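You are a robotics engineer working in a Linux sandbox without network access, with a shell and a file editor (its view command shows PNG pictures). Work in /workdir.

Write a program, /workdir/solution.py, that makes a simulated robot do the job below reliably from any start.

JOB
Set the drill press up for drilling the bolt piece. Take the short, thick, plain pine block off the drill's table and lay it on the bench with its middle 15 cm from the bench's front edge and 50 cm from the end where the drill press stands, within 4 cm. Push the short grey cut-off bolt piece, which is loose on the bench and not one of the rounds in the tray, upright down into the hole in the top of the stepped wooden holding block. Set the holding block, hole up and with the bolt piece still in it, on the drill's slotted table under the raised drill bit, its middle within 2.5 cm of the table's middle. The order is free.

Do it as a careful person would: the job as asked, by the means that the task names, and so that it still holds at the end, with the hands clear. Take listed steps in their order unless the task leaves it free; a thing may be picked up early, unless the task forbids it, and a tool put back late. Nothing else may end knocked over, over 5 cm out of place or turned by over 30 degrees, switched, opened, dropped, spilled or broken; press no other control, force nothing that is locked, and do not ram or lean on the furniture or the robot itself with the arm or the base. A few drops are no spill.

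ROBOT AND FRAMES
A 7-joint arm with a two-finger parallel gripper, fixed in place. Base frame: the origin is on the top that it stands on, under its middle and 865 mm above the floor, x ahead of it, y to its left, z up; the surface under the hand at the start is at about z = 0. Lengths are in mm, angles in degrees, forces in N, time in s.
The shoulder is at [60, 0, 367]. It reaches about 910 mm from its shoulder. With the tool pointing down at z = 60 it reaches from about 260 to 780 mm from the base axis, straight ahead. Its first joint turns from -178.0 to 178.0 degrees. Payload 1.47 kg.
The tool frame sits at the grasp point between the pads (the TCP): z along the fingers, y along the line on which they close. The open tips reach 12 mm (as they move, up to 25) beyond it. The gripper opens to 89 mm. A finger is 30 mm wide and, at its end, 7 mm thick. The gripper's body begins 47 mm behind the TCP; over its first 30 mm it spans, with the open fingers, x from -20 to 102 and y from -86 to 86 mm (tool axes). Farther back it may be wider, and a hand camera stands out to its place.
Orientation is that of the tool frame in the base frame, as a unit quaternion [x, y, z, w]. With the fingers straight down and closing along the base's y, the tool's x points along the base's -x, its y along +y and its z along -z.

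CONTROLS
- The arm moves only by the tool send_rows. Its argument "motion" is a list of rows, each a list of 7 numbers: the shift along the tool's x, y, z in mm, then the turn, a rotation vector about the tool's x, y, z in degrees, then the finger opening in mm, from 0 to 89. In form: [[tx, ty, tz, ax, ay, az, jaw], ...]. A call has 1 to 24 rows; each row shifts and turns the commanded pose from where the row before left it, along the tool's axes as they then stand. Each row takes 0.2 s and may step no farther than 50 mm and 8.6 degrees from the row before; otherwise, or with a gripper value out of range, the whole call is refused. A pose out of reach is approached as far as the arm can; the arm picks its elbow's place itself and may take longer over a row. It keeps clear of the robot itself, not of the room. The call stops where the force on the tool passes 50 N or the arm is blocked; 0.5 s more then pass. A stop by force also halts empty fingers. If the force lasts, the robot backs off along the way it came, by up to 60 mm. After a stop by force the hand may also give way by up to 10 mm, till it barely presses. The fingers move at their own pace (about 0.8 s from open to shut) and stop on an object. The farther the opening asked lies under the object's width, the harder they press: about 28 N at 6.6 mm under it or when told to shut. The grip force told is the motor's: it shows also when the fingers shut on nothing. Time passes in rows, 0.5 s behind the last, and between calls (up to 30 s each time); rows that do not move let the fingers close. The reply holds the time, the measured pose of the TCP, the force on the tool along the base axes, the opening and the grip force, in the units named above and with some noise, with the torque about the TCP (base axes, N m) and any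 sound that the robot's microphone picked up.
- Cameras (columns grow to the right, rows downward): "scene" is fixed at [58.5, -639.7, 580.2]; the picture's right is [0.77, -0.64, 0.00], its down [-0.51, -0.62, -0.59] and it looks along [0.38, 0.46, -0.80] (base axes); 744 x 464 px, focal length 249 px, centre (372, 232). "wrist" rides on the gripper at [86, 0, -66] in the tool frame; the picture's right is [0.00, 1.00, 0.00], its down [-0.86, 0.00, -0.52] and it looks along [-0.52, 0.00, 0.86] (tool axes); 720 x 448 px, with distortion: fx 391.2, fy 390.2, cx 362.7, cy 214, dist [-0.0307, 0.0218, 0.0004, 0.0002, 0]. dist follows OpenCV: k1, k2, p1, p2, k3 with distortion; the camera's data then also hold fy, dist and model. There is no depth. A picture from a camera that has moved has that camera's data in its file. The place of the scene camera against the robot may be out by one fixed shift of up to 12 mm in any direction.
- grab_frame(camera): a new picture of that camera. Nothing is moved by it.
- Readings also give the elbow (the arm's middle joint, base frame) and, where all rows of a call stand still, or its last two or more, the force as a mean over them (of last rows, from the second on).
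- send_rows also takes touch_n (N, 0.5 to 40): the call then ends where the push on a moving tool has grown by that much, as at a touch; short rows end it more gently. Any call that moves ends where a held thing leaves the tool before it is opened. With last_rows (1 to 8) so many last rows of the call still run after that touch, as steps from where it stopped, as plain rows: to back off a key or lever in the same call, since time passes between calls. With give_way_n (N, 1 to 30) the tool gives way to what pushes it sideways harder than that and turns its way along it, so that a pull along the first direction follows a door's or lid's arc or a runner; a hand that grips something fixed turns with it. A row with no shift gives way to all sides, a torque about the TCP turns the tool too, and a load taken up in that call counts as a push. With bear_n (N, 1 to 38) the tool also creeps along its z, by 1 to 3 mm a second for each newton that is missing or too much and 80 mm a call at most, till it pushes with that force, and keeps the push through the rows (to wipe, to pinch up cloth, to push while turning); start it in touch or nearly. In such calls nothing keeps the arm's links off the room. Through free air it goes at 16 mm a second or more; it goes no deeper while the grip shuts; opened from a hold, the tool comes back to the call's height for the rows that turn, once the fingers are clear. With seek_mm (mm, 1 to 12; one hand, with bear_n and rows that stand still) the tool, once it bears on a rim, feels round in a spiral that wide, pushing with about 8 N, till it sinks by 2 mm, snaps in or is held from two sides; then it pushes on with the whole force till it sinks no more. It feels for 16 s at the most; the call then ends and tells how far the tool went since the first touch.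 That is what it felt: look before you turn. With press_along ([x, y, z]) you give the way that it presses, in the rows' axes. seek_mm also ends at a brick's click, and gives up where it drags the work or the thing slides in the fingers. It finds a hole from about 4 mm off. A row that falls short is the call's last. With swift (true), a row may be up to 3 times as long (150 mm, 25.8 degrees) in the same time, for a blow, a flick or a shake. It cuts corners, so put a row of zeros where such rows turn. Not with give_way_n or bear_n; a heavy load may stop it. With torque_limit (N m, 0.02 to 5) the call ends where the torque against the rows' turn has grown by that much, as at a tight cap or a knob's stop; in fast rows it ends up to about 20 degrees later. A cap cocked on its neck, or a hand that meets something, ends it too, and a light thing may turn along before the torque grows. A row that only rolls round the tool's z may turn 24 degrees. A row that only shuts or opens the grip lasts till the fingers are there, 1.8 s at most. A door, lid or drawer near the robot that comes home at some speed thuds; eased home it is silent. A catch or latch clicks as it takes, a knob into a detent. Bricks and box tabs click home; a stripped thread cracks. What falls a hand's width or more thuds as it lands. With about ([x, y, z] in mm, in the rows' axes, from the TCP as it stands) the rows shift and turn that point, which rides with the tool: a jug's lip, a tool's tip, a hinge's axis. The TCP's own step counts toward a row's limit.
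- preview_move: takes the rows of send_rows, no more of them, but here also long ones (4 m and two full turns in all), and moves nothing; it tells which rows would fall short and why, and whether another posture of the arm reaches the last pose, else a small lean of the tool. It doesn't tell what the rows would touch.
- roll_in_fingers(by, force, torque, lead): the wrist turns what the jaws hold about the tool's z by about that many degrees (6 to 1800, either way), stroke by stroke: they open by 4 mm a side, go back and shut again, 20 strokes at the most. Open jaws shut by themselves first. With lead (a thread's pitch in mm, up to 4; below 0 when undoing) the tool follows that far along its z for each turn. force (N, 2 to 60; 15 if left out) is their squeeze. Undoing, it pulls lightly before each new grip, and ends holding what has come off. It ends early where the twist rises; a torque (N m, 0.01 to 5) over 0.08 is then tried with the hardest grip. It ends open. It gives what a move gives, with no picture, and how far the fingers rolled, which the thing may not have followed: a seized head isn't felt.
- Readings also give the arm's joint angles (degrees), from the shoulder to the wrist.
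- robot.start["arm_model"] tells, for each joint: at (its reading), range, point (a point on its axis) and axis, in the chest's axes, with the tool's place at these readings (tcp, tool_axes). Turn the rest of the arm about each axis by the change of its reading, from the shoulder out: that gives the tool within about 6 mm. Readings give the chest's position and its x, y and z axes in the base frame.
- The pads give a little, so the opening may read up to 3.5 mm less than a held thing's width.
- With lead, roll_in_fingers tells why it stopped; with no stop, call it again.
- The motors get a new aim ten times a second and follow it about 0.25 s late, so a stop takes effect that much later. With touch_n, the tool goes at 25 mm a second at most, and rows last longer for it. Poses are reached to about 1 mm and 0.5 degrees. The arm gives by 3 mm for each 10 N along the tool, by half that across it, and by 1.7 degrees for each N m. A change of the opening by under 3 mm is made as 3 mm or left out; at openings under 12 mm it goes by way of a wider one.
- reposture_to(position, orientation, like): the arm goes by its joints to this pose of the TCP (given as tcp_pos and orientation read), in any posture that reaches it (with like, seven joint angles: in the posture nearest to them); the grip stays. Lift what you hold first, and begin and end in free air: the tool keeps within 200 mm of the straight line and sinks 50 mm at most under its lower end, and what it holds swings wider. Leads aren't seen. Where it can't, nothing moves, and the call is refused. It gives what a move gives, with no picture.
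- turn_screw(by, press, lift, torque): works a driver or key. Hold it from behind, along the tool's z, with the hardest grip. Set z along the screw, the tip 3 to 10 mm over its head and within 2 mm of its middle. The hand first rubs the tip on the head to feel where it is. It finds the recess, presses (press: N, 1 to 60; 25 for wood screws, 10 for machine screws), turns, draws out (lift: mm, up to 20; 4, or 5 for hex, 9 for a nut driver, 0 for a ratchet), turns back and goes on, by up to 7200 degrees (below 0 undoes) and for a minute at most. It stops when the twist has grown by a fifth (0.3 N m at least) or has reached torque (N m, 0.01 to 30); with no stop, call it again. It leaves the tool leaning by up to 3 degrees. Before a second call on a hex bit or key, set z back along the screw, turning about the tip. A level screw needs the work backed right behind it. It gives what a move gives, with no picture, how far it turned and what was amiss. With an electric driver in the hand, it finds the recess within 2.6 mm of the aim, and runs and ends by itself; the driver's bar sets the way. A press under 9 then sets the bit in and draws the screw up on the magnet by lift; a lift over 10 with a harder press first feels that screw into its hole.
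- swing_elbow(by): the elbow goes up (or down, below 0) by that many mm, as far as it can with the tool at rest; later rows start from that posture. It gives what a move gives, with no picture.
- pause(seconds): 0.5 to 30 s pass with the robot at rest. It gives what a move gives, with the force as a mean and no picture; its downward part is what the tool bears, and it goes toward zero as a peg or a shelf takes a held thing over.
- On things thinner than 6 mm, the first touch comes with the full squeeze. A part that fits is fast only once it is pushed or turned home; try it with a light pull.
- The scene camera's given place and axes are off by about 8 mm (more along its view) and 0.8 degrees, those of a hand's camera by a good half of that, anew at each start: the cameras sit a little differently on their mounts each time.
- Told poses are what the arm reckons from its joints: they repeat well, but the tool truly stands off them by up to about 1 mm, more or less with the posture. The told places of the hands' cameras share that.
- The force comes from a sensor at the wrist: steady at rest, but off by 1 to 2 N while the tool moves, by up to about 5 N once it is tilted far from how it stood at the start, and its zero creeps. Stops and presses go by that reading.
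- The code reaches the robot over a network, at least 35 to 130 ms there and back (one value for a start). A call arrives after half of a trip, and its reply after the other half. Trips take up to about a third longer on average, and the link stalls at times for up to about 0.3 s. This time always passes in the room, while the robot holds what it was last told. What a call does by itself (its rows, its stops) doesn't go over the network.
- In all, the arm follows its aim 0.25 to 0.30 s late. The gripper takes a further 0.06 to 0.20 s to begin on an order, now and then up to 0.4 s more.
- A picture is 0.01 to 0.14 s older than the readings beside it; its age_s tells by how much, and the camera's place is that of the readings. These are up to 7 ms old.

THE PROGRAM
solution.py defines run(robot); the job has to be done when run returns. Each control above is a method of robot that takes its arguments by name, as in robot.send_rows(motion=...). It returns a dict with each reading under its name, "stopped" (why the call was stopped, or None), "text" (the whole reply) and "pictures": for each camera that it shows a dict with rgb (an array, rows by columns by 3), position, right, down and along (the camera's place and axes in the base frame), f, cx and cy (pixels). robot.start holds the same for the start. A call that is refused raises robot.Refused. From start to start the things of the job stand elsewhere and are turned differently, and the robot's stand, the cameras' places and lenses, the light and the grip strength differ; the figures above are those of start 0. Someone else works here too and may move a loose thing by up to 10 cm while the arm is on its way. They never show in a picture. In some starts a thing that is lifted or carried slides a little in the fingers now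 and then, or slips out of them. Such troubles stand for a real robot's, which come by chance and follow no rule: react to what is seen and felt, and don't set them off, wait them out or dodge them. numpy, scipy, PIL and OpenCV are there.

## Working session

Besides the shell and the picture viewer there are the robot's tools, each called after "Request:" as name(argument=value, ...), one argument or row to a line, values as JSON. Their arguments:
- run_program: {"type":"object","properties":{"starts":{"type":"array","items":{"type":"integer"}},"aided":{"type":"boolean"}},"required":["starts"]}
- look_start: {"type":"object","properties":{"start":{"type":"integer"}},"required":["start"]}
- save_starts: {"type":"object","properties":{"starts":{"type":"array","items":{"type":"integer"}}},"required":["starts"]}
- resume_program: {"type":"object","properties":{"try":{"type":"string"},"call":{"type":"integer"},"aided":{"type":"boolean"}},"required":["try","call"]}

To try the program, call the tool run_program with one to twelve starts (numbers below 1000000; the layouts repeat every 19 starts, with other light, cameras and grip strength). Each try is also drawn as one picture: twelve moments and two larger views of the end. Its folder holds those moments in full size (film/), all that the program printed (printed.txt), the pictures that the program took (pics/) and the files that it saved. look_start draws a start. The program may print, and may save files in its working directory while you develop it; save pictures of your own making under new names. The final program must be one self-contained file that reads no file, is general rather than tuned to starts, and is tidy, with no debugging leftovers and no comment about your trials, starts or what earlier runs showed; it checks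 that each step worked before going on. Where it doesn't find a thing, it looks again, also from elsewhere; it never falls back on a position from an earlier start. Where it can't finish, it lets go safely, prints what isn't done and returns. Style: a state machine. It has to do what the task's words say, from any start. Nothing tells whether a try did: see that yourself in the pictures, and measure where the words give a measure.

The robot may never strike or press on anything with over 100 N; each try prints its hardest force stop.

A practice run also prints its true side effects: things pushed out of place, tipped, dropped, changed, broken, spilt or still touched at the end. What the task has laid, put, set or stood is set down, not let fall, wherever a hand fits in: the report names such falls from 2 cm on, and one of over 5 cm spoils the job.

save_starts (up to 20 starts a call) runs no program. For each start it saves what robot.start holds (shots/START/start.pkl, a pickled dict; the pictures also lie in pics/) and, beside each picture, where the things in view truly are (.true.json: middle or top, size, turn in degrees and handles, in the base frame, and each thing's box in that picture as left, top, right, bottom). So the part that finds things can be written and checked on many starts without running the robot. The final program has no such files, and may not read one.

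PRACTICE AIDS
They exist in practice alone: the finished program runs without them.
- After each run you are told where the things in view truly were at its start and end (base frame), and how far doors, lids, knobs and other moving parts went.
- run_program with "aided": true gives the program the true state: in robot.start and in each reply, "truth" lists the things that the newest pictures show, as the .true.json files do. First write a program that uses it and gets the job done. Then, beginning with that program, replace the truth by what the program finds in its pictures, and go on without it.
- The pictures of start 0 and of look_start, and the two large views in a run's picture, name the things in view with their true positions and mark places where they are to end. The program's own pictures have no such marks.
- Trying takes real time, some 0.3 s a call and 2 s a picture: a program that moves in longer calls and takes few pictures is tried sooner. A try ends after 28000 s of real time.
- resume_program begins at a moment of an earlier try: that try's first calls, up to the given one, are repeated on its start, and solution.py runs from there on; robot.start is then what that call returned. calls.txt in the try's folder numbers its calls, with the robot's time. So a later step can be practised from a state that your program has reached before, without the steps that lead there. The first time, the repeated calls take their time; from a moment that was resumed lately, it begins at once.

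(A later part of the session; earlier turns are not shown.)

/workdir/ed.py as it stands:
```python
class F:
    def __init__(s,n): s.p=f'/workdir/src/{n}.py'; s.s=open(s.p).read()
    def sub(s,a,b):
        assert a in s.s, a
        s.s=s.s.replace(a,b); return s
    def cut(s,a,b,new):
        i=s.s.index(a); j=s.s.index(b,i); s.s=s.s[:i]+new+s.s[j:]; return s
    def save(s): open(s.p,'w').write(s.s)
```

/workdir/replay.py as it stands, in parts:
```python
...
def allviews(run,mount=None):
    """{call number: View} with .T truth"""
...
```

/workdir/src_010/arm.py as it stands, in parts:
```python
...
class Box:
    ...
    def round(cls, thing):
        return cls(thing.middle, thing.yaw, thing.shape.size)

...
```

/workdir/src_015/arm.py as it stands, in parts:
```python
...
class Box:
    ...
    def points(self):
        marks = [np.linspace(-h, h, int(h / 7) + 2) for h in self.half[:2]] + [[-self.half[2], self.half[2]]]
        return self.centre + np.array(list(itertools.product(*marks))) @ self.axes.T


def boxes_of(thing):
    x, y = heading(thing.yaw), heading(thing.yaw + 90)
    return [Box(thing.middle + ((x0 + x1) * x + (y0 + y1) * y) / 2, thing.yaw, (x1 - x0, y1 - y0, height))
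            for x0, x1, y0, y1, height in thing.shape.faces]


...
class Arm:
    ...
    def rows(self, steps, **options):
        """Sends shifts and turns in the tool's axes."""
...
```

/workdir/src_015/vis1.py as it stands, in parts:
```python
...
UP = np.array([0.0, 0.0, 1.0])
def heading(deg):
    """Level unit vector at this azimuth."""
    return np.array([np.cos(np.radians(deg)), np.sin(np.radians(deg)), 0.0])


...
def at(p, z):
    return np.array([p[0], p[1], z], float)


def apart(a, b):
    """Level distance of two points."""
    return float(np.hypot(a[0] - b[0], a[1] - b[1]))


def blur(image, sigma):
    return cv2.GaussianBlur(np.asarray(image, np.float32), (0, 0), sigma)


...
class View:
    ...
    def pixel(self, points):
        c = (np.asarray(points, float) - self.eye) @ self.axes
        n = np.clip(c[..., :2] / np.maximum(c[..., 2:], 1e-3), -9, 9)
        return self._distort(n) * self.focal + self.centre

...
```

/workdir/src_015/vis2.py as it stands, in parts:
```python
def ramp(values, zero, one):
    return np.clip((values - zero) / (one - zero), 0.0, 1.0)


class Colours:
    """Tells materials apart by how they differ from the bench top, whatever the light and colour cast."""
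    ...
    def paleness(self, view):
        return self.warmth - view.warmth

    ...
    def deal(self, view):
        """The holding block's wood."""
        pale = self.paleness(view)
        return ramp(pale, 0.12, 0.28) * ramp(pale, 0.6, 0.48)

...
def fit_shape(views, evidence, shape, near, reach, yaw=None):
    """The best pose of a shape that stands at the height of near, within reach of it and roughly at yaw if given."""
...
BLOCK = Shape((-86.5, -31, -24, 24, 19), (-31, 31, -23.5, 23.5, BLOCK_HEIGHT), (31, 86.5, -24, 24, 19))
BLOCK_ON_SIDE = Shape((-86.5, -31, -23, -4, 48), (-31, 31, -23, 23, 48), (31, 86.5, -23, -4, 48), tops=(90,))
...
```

```bash
cd /workdir && python - <<'E'
from ed import F
f=F('vis2')
f.sub("ramp(pale, 0.12, 0.28) * ramp(pale, 0.6, 0.48)","ramp(pale, 0.12, 0.28) * ramp(pale, 0.63, 0.52)")
f.sub("ramp(pale, 0.04, 0.14) * ramp(pale, 0.55, 0.45)","ramp(pale, 0.04, 0.14) * ramp(pale, 0.68, 0.58)")
f.sub("    return place if score > 0.6 else None","    return place if score > 0.72 else None")
f.save()
E
grep -E "^6[36] PIC" runs/017_start55/trace.txt | sed 's/pin.*cut/cut/'; python t23.py | awk '{print $1,$4,$5,$6,$7}' | tr '\n' ';'; cat > t26.py <<'E'
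from replay import *
V=allviews('017_start57'); C=Colours(list(V.values())[:9]); ims=[]
for n in [n for n in V if 323<n<400]:
    v=V[n]; b=v.T.get('split holding block')
    if not b: continue
    t=at(b['centre'],0); px=v.pixel(t).astype(int)
    if not(0<px[0]<720 and 0<px[1]<448): continue
    F=[fit_shape([v],C.deal,s,t,100) for s in(BLOCK,BLOCK_ON_SIDE)]
    print(n,px,[(round(f.score,2),(f.middle-t)[:2],round(f.yaw)) for f in F])
    im=v.picture['rgb'][...,::-1].copy()
    for p in v.pixel(np.concatenate([x.points() for x in boxes_of(F[1])])): cv2.circle(im,tuple(p.astype(int)),1,(0,0,255),-1)
    cr=lambda i:np.pad(i,((150,150),(150,150),(0,0)))[px[1]:px[1]+300,px[0]:px[0]+300]
    ims.append(np.hstack([cr(im),cr(cv2.cvtColor(np.uint8(255*C.deal(v)),cv2.COLOR_GRAY2BGR))]))
cv2.imwrite('v/a.png',np.hstack([ims[0],ims[-1]]))
E
echo; python t26.py
```

```text
63 PIC  cut [-227.8  195.5   52. ] y-122 t90 spl [-222.2  198.4   23. ] y-45 t0
66 PIC  cut [-227.8  195.5   52. ] y-122 t90 spl [-222.2  198.4   23. ] y-45 t0
013_start0 0.64 [-1. -1.4] 0.62;013_start1 0.71 [ 2. -1.6];013_start10 0.73 [1.6 0.4] 0.72;013_start9 0.72 [1.2 0.4] 0.73;014_start12 0.67 [ 1.6 -1.6];014_start13 0.68 [-0.4 -1.6] 0.70;014_start14 0.69 [-0.4 -2.6] 0.70;014_start17 0.70 [ 1.4 -1.6];014_start30 0.70 [ 1.6 -1.;014_start37 0.71 [ 1. -1.4];014_start41 0.71 [ 1.4 -2.4];014_start45 0.68 [ 1.6 -0.4];017_start50 0.69 [ 2. -0.6];017_start51 0.72 [1.6 0. ];017_start52 0.72 [0.6 0.4] 0.72;017_start56 0.68 [3. 0.] 0.72;
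338 [623 342] [(0.37, array([40.4, 80. ]), 64), (0.54, array([ 7. , 20.4]), -28)]
342 [541 218] [(0.26, array([46.4, 84.6]), 67), (0.31, array([ 48.2, 102.4]), 59)]
345 [323   2] [(0.38, array([97.6, 99.8]), 6), (0.49, array([34.8, 81.4]), 29)]
348 [637 227] [(0.49, array([-44.4,  14.2]), -6), (0.59, array([-44.4,  16.6]), 172)]
366 [309 203] [(0.26, array([96. , 89.4]), 2), (0.44, array([-14. ,  95.6]), 120)]
376 [438 258] [(0.31, array([45.2, 96.4]), 64), (0.31, array([95.6, 96. ]), 144)]
390 [621 342] [(0.35, array([40.4, 80. ]), 66), (0.51, array([ 7., 20.]), -28)]
394 [541 219] [(0.26, array([46. , 84.6]), 67), (0.28, array([48. , 97.4]), 66)]
397 [323   2] [(0.41, array([ 97.4, 101. ]), 7), (0.5, array([34.4, 81. ]), 29)]
```

View /workdir/v/a.png

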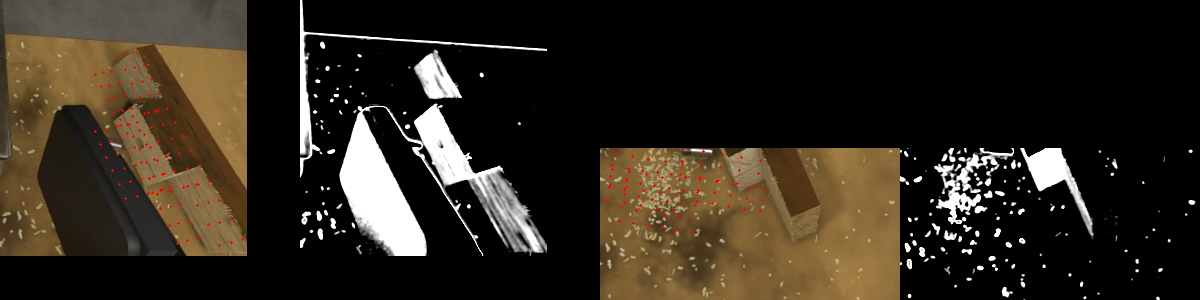

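```bash
cd /workdir; cat > t27.py <<'E'
from replay import *
def ortho(v,I,m,yaw,hx,hy,s):
    X,Y=np.meshgrid(np.arange(-hx,hx,s),np.arange(hy,-hy,-s)); px=v.pixel(m+X[...,None]*heading(yaw)+Y[...,None]*heading(yaw+90)).astype(np.float32)
    return cv2.remap(I,px,None,cv2.INTER_LINEAR)
if __name__=='__main__':
  V=allviews('017_start57'); C=Colours(list(V.values())[:9]); rows=[]
  for n in (366,342):
    v=V[n]; b=v.T['split holding block']; lg=np.log(blur(v.picture['rgb'],.8)+4); o=lambda I:ortho(v,I,at(b['centre'],49),b['yaw'],120,60,.75)
    g=lambda I,a,b:cv2.applyColorMap(np.uint8(255*ramp(o(np.float32(I)),a,b)),cv2.COLORMAP_JET)
    rows.append(np.hstack([o(v.picture['rgb'])[...,::-1],g(C.paleness(v),-.4,.4),g(v.light-C.light,-1.4,.4),g(lg[...,0]-lg[...,1],.1,.7)]))
    for nm,I in(('pale',C.paleness(v)),('light',v.light-C.light),('rg',lg[...,0]-lg[...,1])): O=o(np.float32(I)); print(n,nm,'wing %.2f mid %.2f bench %.2f'%(np.median(O[92:104,60:260]),np.median(O[55:80,125:195]),np.median(O[140:,:])))
  P=[]
  for run in('017_start51','017_start55'):
    V=allviews(run)
    for want in(0,180):
        c=[(np.linalg.norm(v.pixel(p['centre'])-(360,224))+3*apart(v.eye,p['centre']),n) for n,v in V.items() for p in[v.T.get('pine packer')] if p and abs(p.get('tilt',0)-want)<3 and v.gap>60]
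        v=V[min(c)[1]]; p=v.T['pine packer']; P.append(ortho(v,v.picture['rgb'],p['centre']+16*UP,p['yaw'],48,30,.3)[:200,:320,::-1])
  cv2.imwrite('v/a.png',np.vstack(rows+[np.hstack(P)]))
E
python t27.py
```

```text
366 pale wing -0.38 mid -0.26 bench 0.02
366 light wing -0.90 mid -1.02 bench -0.06
366 rg wing 0.40 mid 0.34 bench 0.24
342 pale wing -0.37 mid -0.25 bench 0.02
342 light wing -0.87 mid -0.96 bench -0.03
342 rg wing 0.40 mid 0.35 bench 0.24Traceback (most recent call last):
  File "/workdir/t27.py", line 17, in <module>
    v=V[min(c)[1]]; p=v.T['pine packer']; P.append(ortho(v,v.picture['rgb'],p['centre']+16*UP,p['yaw'],48,30,.3)[:200,:320,::-1])
        ~~~^^^
ValueError: min() iterable argument is empty
```

View /workdir/v/a.png

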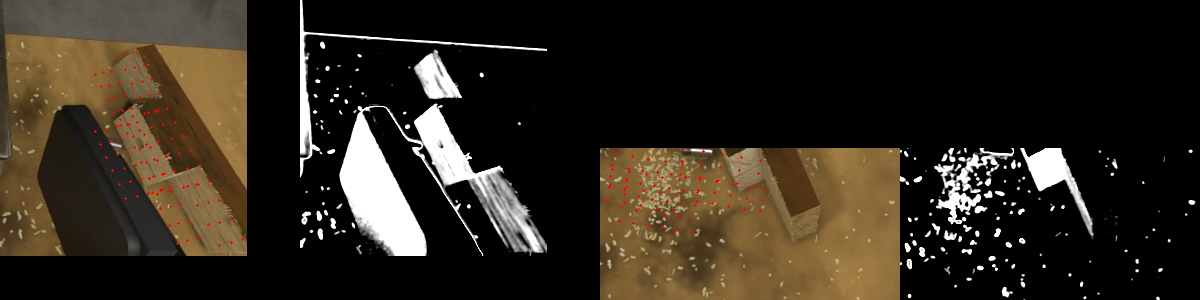

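```bash
cd /workdir && ls && wc -l src/*.py && cat build.sh && cat src/arm.py
```

```text
__pycache__
build.sh
clutter.npy
data.py
dbg.py
dbg2.py
dbg3.py
drops.py
dump.py
ed.py
f1.txt
f2.txt
fuzz.py
geo.py
iktab.py
mont.py
mounts.pkl
o1.txt
o2.txt
orth.py
pics
replay.py
repost.npy
runs
shots
showlog.py
sim.py
solution.py
solution_015.py
src
src_010
src_012
src_013
src_014
src_015
start0
summ.py
t1.py
t2.py
t20.py
t21.py
t22.py
t23.py
t24.py
t25.py
t26.py
t27.py
t3.py
t4.py
t5.py
t6.py
t7.py
t8.py
t_cal.py
v
z.py
  306 src/arm.py
   54 src/dev.py
   28 src/exp1.py
   47 src/exp2.py
   51 src/exp3.py
   11 src/exp4.py
   24 src/exp5.py
   76 src/explib.py
   17 src/fault.py
   18 src/fault2.py
  665 src/job.py
    4 src/preset.py
  185 src/vis1.py
  284 src/vis2.py
 1770 total
#!/bin/bash
# build.sh [dev] [extra]
cd /workdir; cat src/vis1.py src/vis2.py src/arm.py src/job.py > solution.py
for f in "$@"; do cat src/$f.py >> solution.py; done
python -m py_compile solution.py && wc -l solution.py


class Setback(Exception):
    """A step did not go as planned; the job looks again and retries."""


class Pose:
    """A tool pose with the fingers closing level: the camera side faces az, the fingers lean out that way."""

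    def __init__(self, place, az, lean, point=(0, 0, 0)):
        """The pose that has this point of the tool frame at this place."""
        self.az, self.lean, self.out = float(az), float(lean), heading(az)
        sin, cos = np.sin(np.radians(lean)), np.cos(np.radians(lean))
        self.axes = np.column_stack([cos * self.out + sin * UP, heading(az - 90), sin * self.out - cos * UP])
        self.tcp = np.asarray(place, float) - self.axes @ np.asarray(point, float)

    def moved(self, shift):
        return Pose(self.tcp + shift, self.az, self.lean)

    def to_base(self, points):
        return self.tcp + np.asarray(points) @ self.axes.T

    def to_tool(self, points):
        return (np.asarray(points) - self.tcp) @ self.axes


class Kinematics:
    """The arm's joints for a pose. Its usual posture has the elbow up and the links little twisted."""

    def __init__(self, start):
        model, chest, origin = start["arm_model"], np.array(start["chest axes"]), np.array(start["chest position"])
        self.rest = np.array(model["at"], float)
        self.points = np.array(model["point"]) @ chest + origin
        self.axes = np.array(model["axis"]) @ chest
        self.axes /= np.linalg.norm(self.axes, axis=1)[:, None]
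        self.tcp, self.tool = np.array(model["tcp"]) @ chest + origin, (np.array(model["tool_axes"]) @ chest).T
        self.low, self.high = np.array(model["range"], float).T + [[3], [-3]]
        self.high[3] = 169    # folded further, the arm comes too close to itself

    def bearing(self, place):
        return azimuth(place - self.points[0])

    def forward(self, joints):
        """The TCP, the tool's axes, and a point and the axis of each joint."""
        turns = Rotation.from_rotvec(self.axes * (joints - self.rest)[:, None], degrees=True).as_matrix()
        turn, shift, points, axes = np.eye(3), np.zeros(3), [], []
        for point, axis, step in zip(self.points, self.axes, turns):
            points.append(turn @ point + shift)
            axes.append(turn @ axis)
            turn, shift = turn @ step, shift + turn @ (point - step @ point)
        return turn @ self.tcp + shift, turn @ self.tool, np.array(points), np.array(axes)

    def settle(self, pose, joints, untwist=0.0):
        """Joint angles for a pose, near the given ones but drawn to untwisted links; None if there are none."""
        pull = untwist * np.diag([0, 0, 1.0, 0, 1.5, 0, 0])
        for _ in range(30):
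            tcp, tool, points, axes = self.forward(joints)
            error = np.r_[tcp - pose.tcp, 300 * Rotation.from_matrix(tool @ pose.axes.T).as_rotvec(), pull @ joints]
            slopes = np.vstack([np.radians(np.cross(axes, tcp - points).T), np.radians(300 * axes.T), pull])
            step = -np.linalg.solve(slopes.T @ slopes + 1e-4 * np.eye(7), slopes.T @ error)
            joints = joints + step * 20 / max(20, np.abs(step).max())
            if np.abs(step).max() < 0.2:
                break
        return joints if np.linalg.norm(error[:6]) < 4 and np.all((self.low < joints) & (joints < self.high)) else None

    def solve(self, pose, spare=0):
        """The usual posture for a pose, or None if it leaves the joints fewer degrees to spare."""
        bearing = self.bearing(pose.to_base((0, 0, -250)))
        twist = wrap(pose.az - bearing)
        aside = 0.7 * pose.lean * np.sin(np.radians(twist))
        for elbow, stoop in ((aside, 50), (0, -20)):
            joints = self.settle(pose, np.array([bearing - elbow, stoop, elbow, 120, 0, 0, -twist], float), 0.01)
            if joints is not None and self.leeway(*joints[2:6]) > spare:
                return joints
        return None

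    def leeway(self, upper_twist, elbow, lower_twist, wrist):
        """How far these joints are from the bounds of the usual posture."""
        return min(82 - abs(upper_twist), elbow - 38, self.high[3] - elbow, 74 - abs(lower_twist), wrist + 91)


@functools.lru_cache(maxsize=None)
def hand_points(gap):
    """Points on the gripper, its camera and the wrist, in the tool frame."""
    tip = tip_reach(gap)
    half = [(x, gap / 2 + y, tip - back) for x in (-15, -5, 5, 15)
            for back, thick in ((0, 7), (10, 7), (20, 13), (35, 13), (50, 25)) for y in (0, thick)]
    half += itertools.product((-20, 20), (0, 25, 50 + 0.4 * gap), (-47, -62, -77))
    half += itertools.product((-57, 38), (0, 20, 40), (-77, -100, -123))
    half += itertools.product((-30, 0, 30), (52,), (-85, -110, -135))
    camera = (45, -75), (60, -70), (75, -64), (90, -62), (104, -62), (112, -75), (120, -88), (100, -102)
    half += [(x, y, z) for y in (0, 12, 24) for x, z in camera]
    half += [(*(48 * heading(a)[:2]), -back) for a in range(0, 181, 45) for back in range(150, 300, 25)]
    return np.concatenate([np.array(half, float), np.array(half, float) * (1, -1, 1)])


class Box:
    """An upright box, given by the middle of its underside; its upright edges may be rounded."""

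    def __init__(self, middle, yaw, size, radius=0):
        self.half, self.radius = np.asarray(size, float) / 2, radius
        self.centre = middle + self.half[2] * UP
        self.axes = np.column_stack([heading(yaw), heading(yaw + 90), UP])

    def distance(self, points):
        over = np.abs((points - self.centre) @ self.axes) - self.half
        x, y, z = over[..., 0] + self.radius, over[..., 1] + self.radius, over[..., 2]
        level = np.hypot(x.clip(0), y.clip(0)) + np.maximum(x, y).clip(None, 0) - self.radius
        return np.hypot(level.clip(0), z.clip(0)) + np.maximum(level, z).clip(None, 0)

    def points(self):
        marks = [np.linspace(-h, h, int(h / 7) + 2) for h in self.half[:2]] + [[-self.half[2], self.half[2]]]
        return self.centre + np.array(list(itertools.product(*marks))) @ self.axes.T


def boxes_of(thing):
    x, y = heading(thing.yaw), heading(thing.yaw + 90)
    return [Box(thing.middle + ((x0 + x1) * x + (y0 + y1) * y) / 2, thing.yaw, (x1 - x0, y1 - y0, height))
            for x0, x1, y0, y1, height in thing.shape.faces]


class Room:
    """What the hand has to keep clear of: the drill press, the clutter on the bench and the job's things."""

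    # Parts of the drill press from its table's middle: (u, v, underside), (length, width, height), rounding.
    DRILL = (((0, 0, -22), (164, 168, 22), 0),       # table
             ((0, 58, -135), (172, 330, 36), 20),    # foot
             ((0, 90, -60), (84, 170, 58), 30),      # table bracket
             ((0, 131, -135), (58, 58, 700), 29),    # column
             ((11, 2, 60), (10, 10, 110), 5),        # bit
             ((11, 2, 165), (42, 42, 100), 21),      # chuck
             ((0, 90, 245), (150, 330, 350), 0))     # head
    CLUTTER_HEIGHT = 24.0

    def __init__(self, bench, table, shoulder):
        self.fixed = [Box(table + bench.place(*place) - bench.corner, bench.yaw, *form) for place, *form in self.DRILL]
        self.fixed.append(Box(at(shoulder, 0), 0, (170, 170, 450)))
        self.grid = Grid(bench.place(-400, 330), 520, 2.0)
        self.spare = np.full((self.grid.size,) * 2, 1e3, np.float32)
        self.bench, self.things = bench, {}

    def map_clutter(self, views, colours):
        """Notes whatever lies on the bench besides chips and the job's things."""
        taken, count = np.zeros((2,) + self.spare.shape)
        for view in views:
            pale = colours.paleness(view) > 0.2
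            for box in (box for thing in self.things.values() for box in boxes_of(thing)):
                pale &= ~grow(view.outline(box.points()), 5)
            pale, seen = self.grid.draw(view, self.CLUTTER_HEIGHT / 2, pale, view.unhidden(4))
            taken, count = taken + pale * seen, count + seen
        local = self.bench.local(np.dstack([self.grid.xy, 0 * count]))
        clutter = (taken >= 0.4 * count) & (local[..., 0] < -25) & (local[..., 1] > 25)
        _, labels, stats, _ = cv2.connectedComponentsWithStats(np.uint8(clutter))
        clutter &= stats[labels, 4] * self.grid.step ** 2 > 200
        self.spare = cv2.distanceTransform(np.uint8(~clutter), cv2.DIST_L2, 5) * self.grid.step

    def shows(self, eye, target):
        """Whether the drill press leaves the line of sight to a place on the bench free."""
        line = np.linspace(eye, target, 30)[:20]
        return min(box.distance(line).min() for box in self.fixed) > 12

    def beside_clutter(self, points):
        """The level distance of each point from the clutter."""
        cells = np.clip(np.round(self.grid.cell(points)).astype(int), 0, self.grid.size - 1)
        return self.spare[cells[:, 1], cells[:, 0]]

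    def distance(self, points, ignore=None):
        """The least distance of these points from anything but the named thing and the bench top."""
        boxes = self.fixed + [box for name, thing in self.things.items() if name != ignore for box in boxes_of(thing)]
        beside, over = self.beside_clutter(points), points[:, 2] - self.CLUTTER_HEIGHT
        clutter = np.where(beside > 0, np.hypot(beside, over.clip(0)), over).min()
        return min(clutter, *(box.distance(points).min() for box in boxes))

    def clearance(self, points, ignore=None):
        """The same with the bench top, which may be skimmed."""
        return min(self.distance(points, ignore), points[:, 2].min() + 5)


class Load:
    """A thing in the grip, with points on it and the middle of its underside in the tool frame."""

    def __init__(self, name, thing, pose, width):
        self.name, self.width, self.lean = name, width, pose.lean
        self.points = pose.to_tool(np.concatenate([box.points() for box in boxes_of(thing)]))
        self.middle = pose.to_tool(thing.middle)


class Arm:
    """Moves the robot, keeps its latest readings, and notices when the load is gone."""

    def __init__(self, robot):
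        self.robot, self.kinematics = robot, Kinematics(robot.start)
        self.jaw, self.load, self.dropped, self.mount = 89.0, None, None, np.zeros(6)
        self._note(robot.start)
        camera = robot.start["pictures"]["wrist"]
        self.eye = (np.asarray(camera["position"]) - self.tcp) @ self.tool
        self.gaze = np.asarray(camera["along"]) @ self.tool

    def _note(self, reply):
        self.tcp, self.tool = np.array(reply["tcp_pos"], float), Rotation.from_quat(reply["orientation"]).as_matrix()
        self.gap, self.squeeze = reply["finger_gap"], reply["grasp_force"]
        self.joints = np.array(reply["joint angles"], float)
        lean = np.degrees(np.arctan2(self.tool[2, 0], -self.tool[2, 2]))
        self.pose = Pose(self.tcp, azimuth(self.tool[:, 1]) + 90, lean)
        return reply["stopped"]

    def _call(self, control, **arguments):
        """Runs one control and returns why it stopped, if it did."""
        stopped = self._note(control(**arguments))
        if self.load and (stopped or not self.holds(self.load.width)):
            if not self.holds(self.load.width) or "left the tool" in stopped:
                self._note(self.robot.pause(seconds=1.0))
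            if not self.holds(self.load.width):
                self.dropped, self.load = (self.load.name, self.pose.to_base(self.load.middle)), None
                raise Setback(f"the {self.dropped[0]} slipped out of the fingers")
        return stopped

    def holds(self, width):
        return abs(self.gap - width) < 2.5 + 0.06 * width and self.squeeze > 4

    def rows(self, steps, **options):
        """Sends shifts and turns in the tool's axes."""
        motion = [[*map(float, step), float(self.jaw)] for step in steps]
        for first in range(0, len(motion), 24):
            stopped = self._call(self.robot.send_rows, motion=motion[first:first + 24], **options)
            if stopped:
                return stopped
        return None

    def feel(self, pose, step, force=None):
        """Goes straight to a pose, by this many mm a row; tells whether something stopped it."""
        for _ in range(3):
            shift, turn = pose.tcp - self.tcp, Rotation.from_matrix(self.tool.T @ pose.axes).as_rotvec(degrees=True)
            count = int(max(np.linalg.norm(shift) / step, np.linalg.norm(turn) / 7)) + 1
            turned = (Rotation.from_rotvec(-turn * i / count, degrees=True) for i in range(count))
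            steps = [np.r_[so_far.apply(shift @ self.tool), turn] / count for so_far in turned]
            stopped = self.rows(steps, **({"touch_n": force} if force else {}))
            if not stopped or "left the tool" not in stopped:
                break
        return bool(stopped)

    def glide(self, pose, step=25.0, force=None):
        """Goes straight to a pose that is expected to be free."""
        if self.feel(pose, step, force):
            raise Setback("the hand met something on its way")
        if np.linalg.norm(self.tcp - pose.tcp) > 6:
            raise Setback("the hand fell short of its place")

    def swing(self, pose, joints):
        """Goes to a pose by the joints, or by rows where that is refused."""
        try:
            stopped = self._call(self.robot.reposture_to, position=pose.tcp.tolist(), like=joints.tolist(),
                                 orientation=Rotation.from_matrix(pose.axes).as_quat().tolist())
        except self.robot.Refused:
            return self.glide(pose)
        if stopped and "left the tool" not in stopped:
            raise Setback("the arm met something on its way")
        if stopped:
            self.glide(pose)

    def turn(self, a, b):
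        """The turn about the vertical from pose a to pose b, taken the way that the wrist can."""
        bearings = [self.kinematics.bearing(p.tcp) for p in (a, b)]
        return bearings[1] + wrap(b.az - bearings[1]) - bearings[0] - wrap(a.az - bearings[0])

    def span(self, a, b):
        return np.linalg.norm(b.tcp - a.tcp) + abs(self.turn(a, b)) + abs(b.lean - a.lean)

    def between(self, a, b, share):
        return Pose(a.tcp + share * (b.tcp - a.tcp), a.az + share * self.turn(a, b), a.lean + share * (b.lean - a.lean))

    def swings(self, a, from_joints, b, to_joints, stray, splits=4):
        """Joint moves, as (pose, joints), that keep the tool level and within stray of the straight way; or None."""
        def off(share):
            tcp, tool, _, _ = self.kinematics.forward(from_joints + share * (to_joints - from_joints))
            pose = self.between(a, b, share)
            return np.linalg.norm(tcp - pose.tcp) + 120 * np.linalg.norm(tool[2] - pose.axes[2])

        if max(map(off, (0.25, 0.5, 0.75))) < stray:
            return [(b, to_joints)]
        half = self.between(a, b, 0.5)
        joints = self.kinematics.settle(half, (from_joints + to_joints) / 2) if splits else None
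        first = joints is not None and self.swings(a, from_joints, half, joints, stray, splits - 1)
        second = first and self.swings(half, joints, b, to_joints, stray, splits - 1)
        return first + second if second else None

    def open(self, jaw):
        self.load, self.jaw = None, float(np.clip(jaw, 0, 89))
        if abs(self.gap - self.jaw) > 1.5:
            self.rows([np.zeros(6)])

    def grasp(self, name, thing, width):
        self.open(0)
        self.rows([np.zeros(6)])
        if not self.holds(width):
            raise Setback(f"the fingers did not get hold of the {name}")
        self.load = Load(name, thing, self.pose, width)

    def look(self):
        self._call(self.robot.pause, seconds=0.5)
        picture = self.robot.grab_frame(camera="wrist")["pictures"]["wrist"]
        return View(picture, self.tcp, self.tool, self.gap, self.mount)

    def aimed_at(self, target, az, lean, distance):
        """The pose from which the camera has the target in the middle of its picture."""
        return Pose(target, az, lean, self.eye + distance * self.gaze)
```

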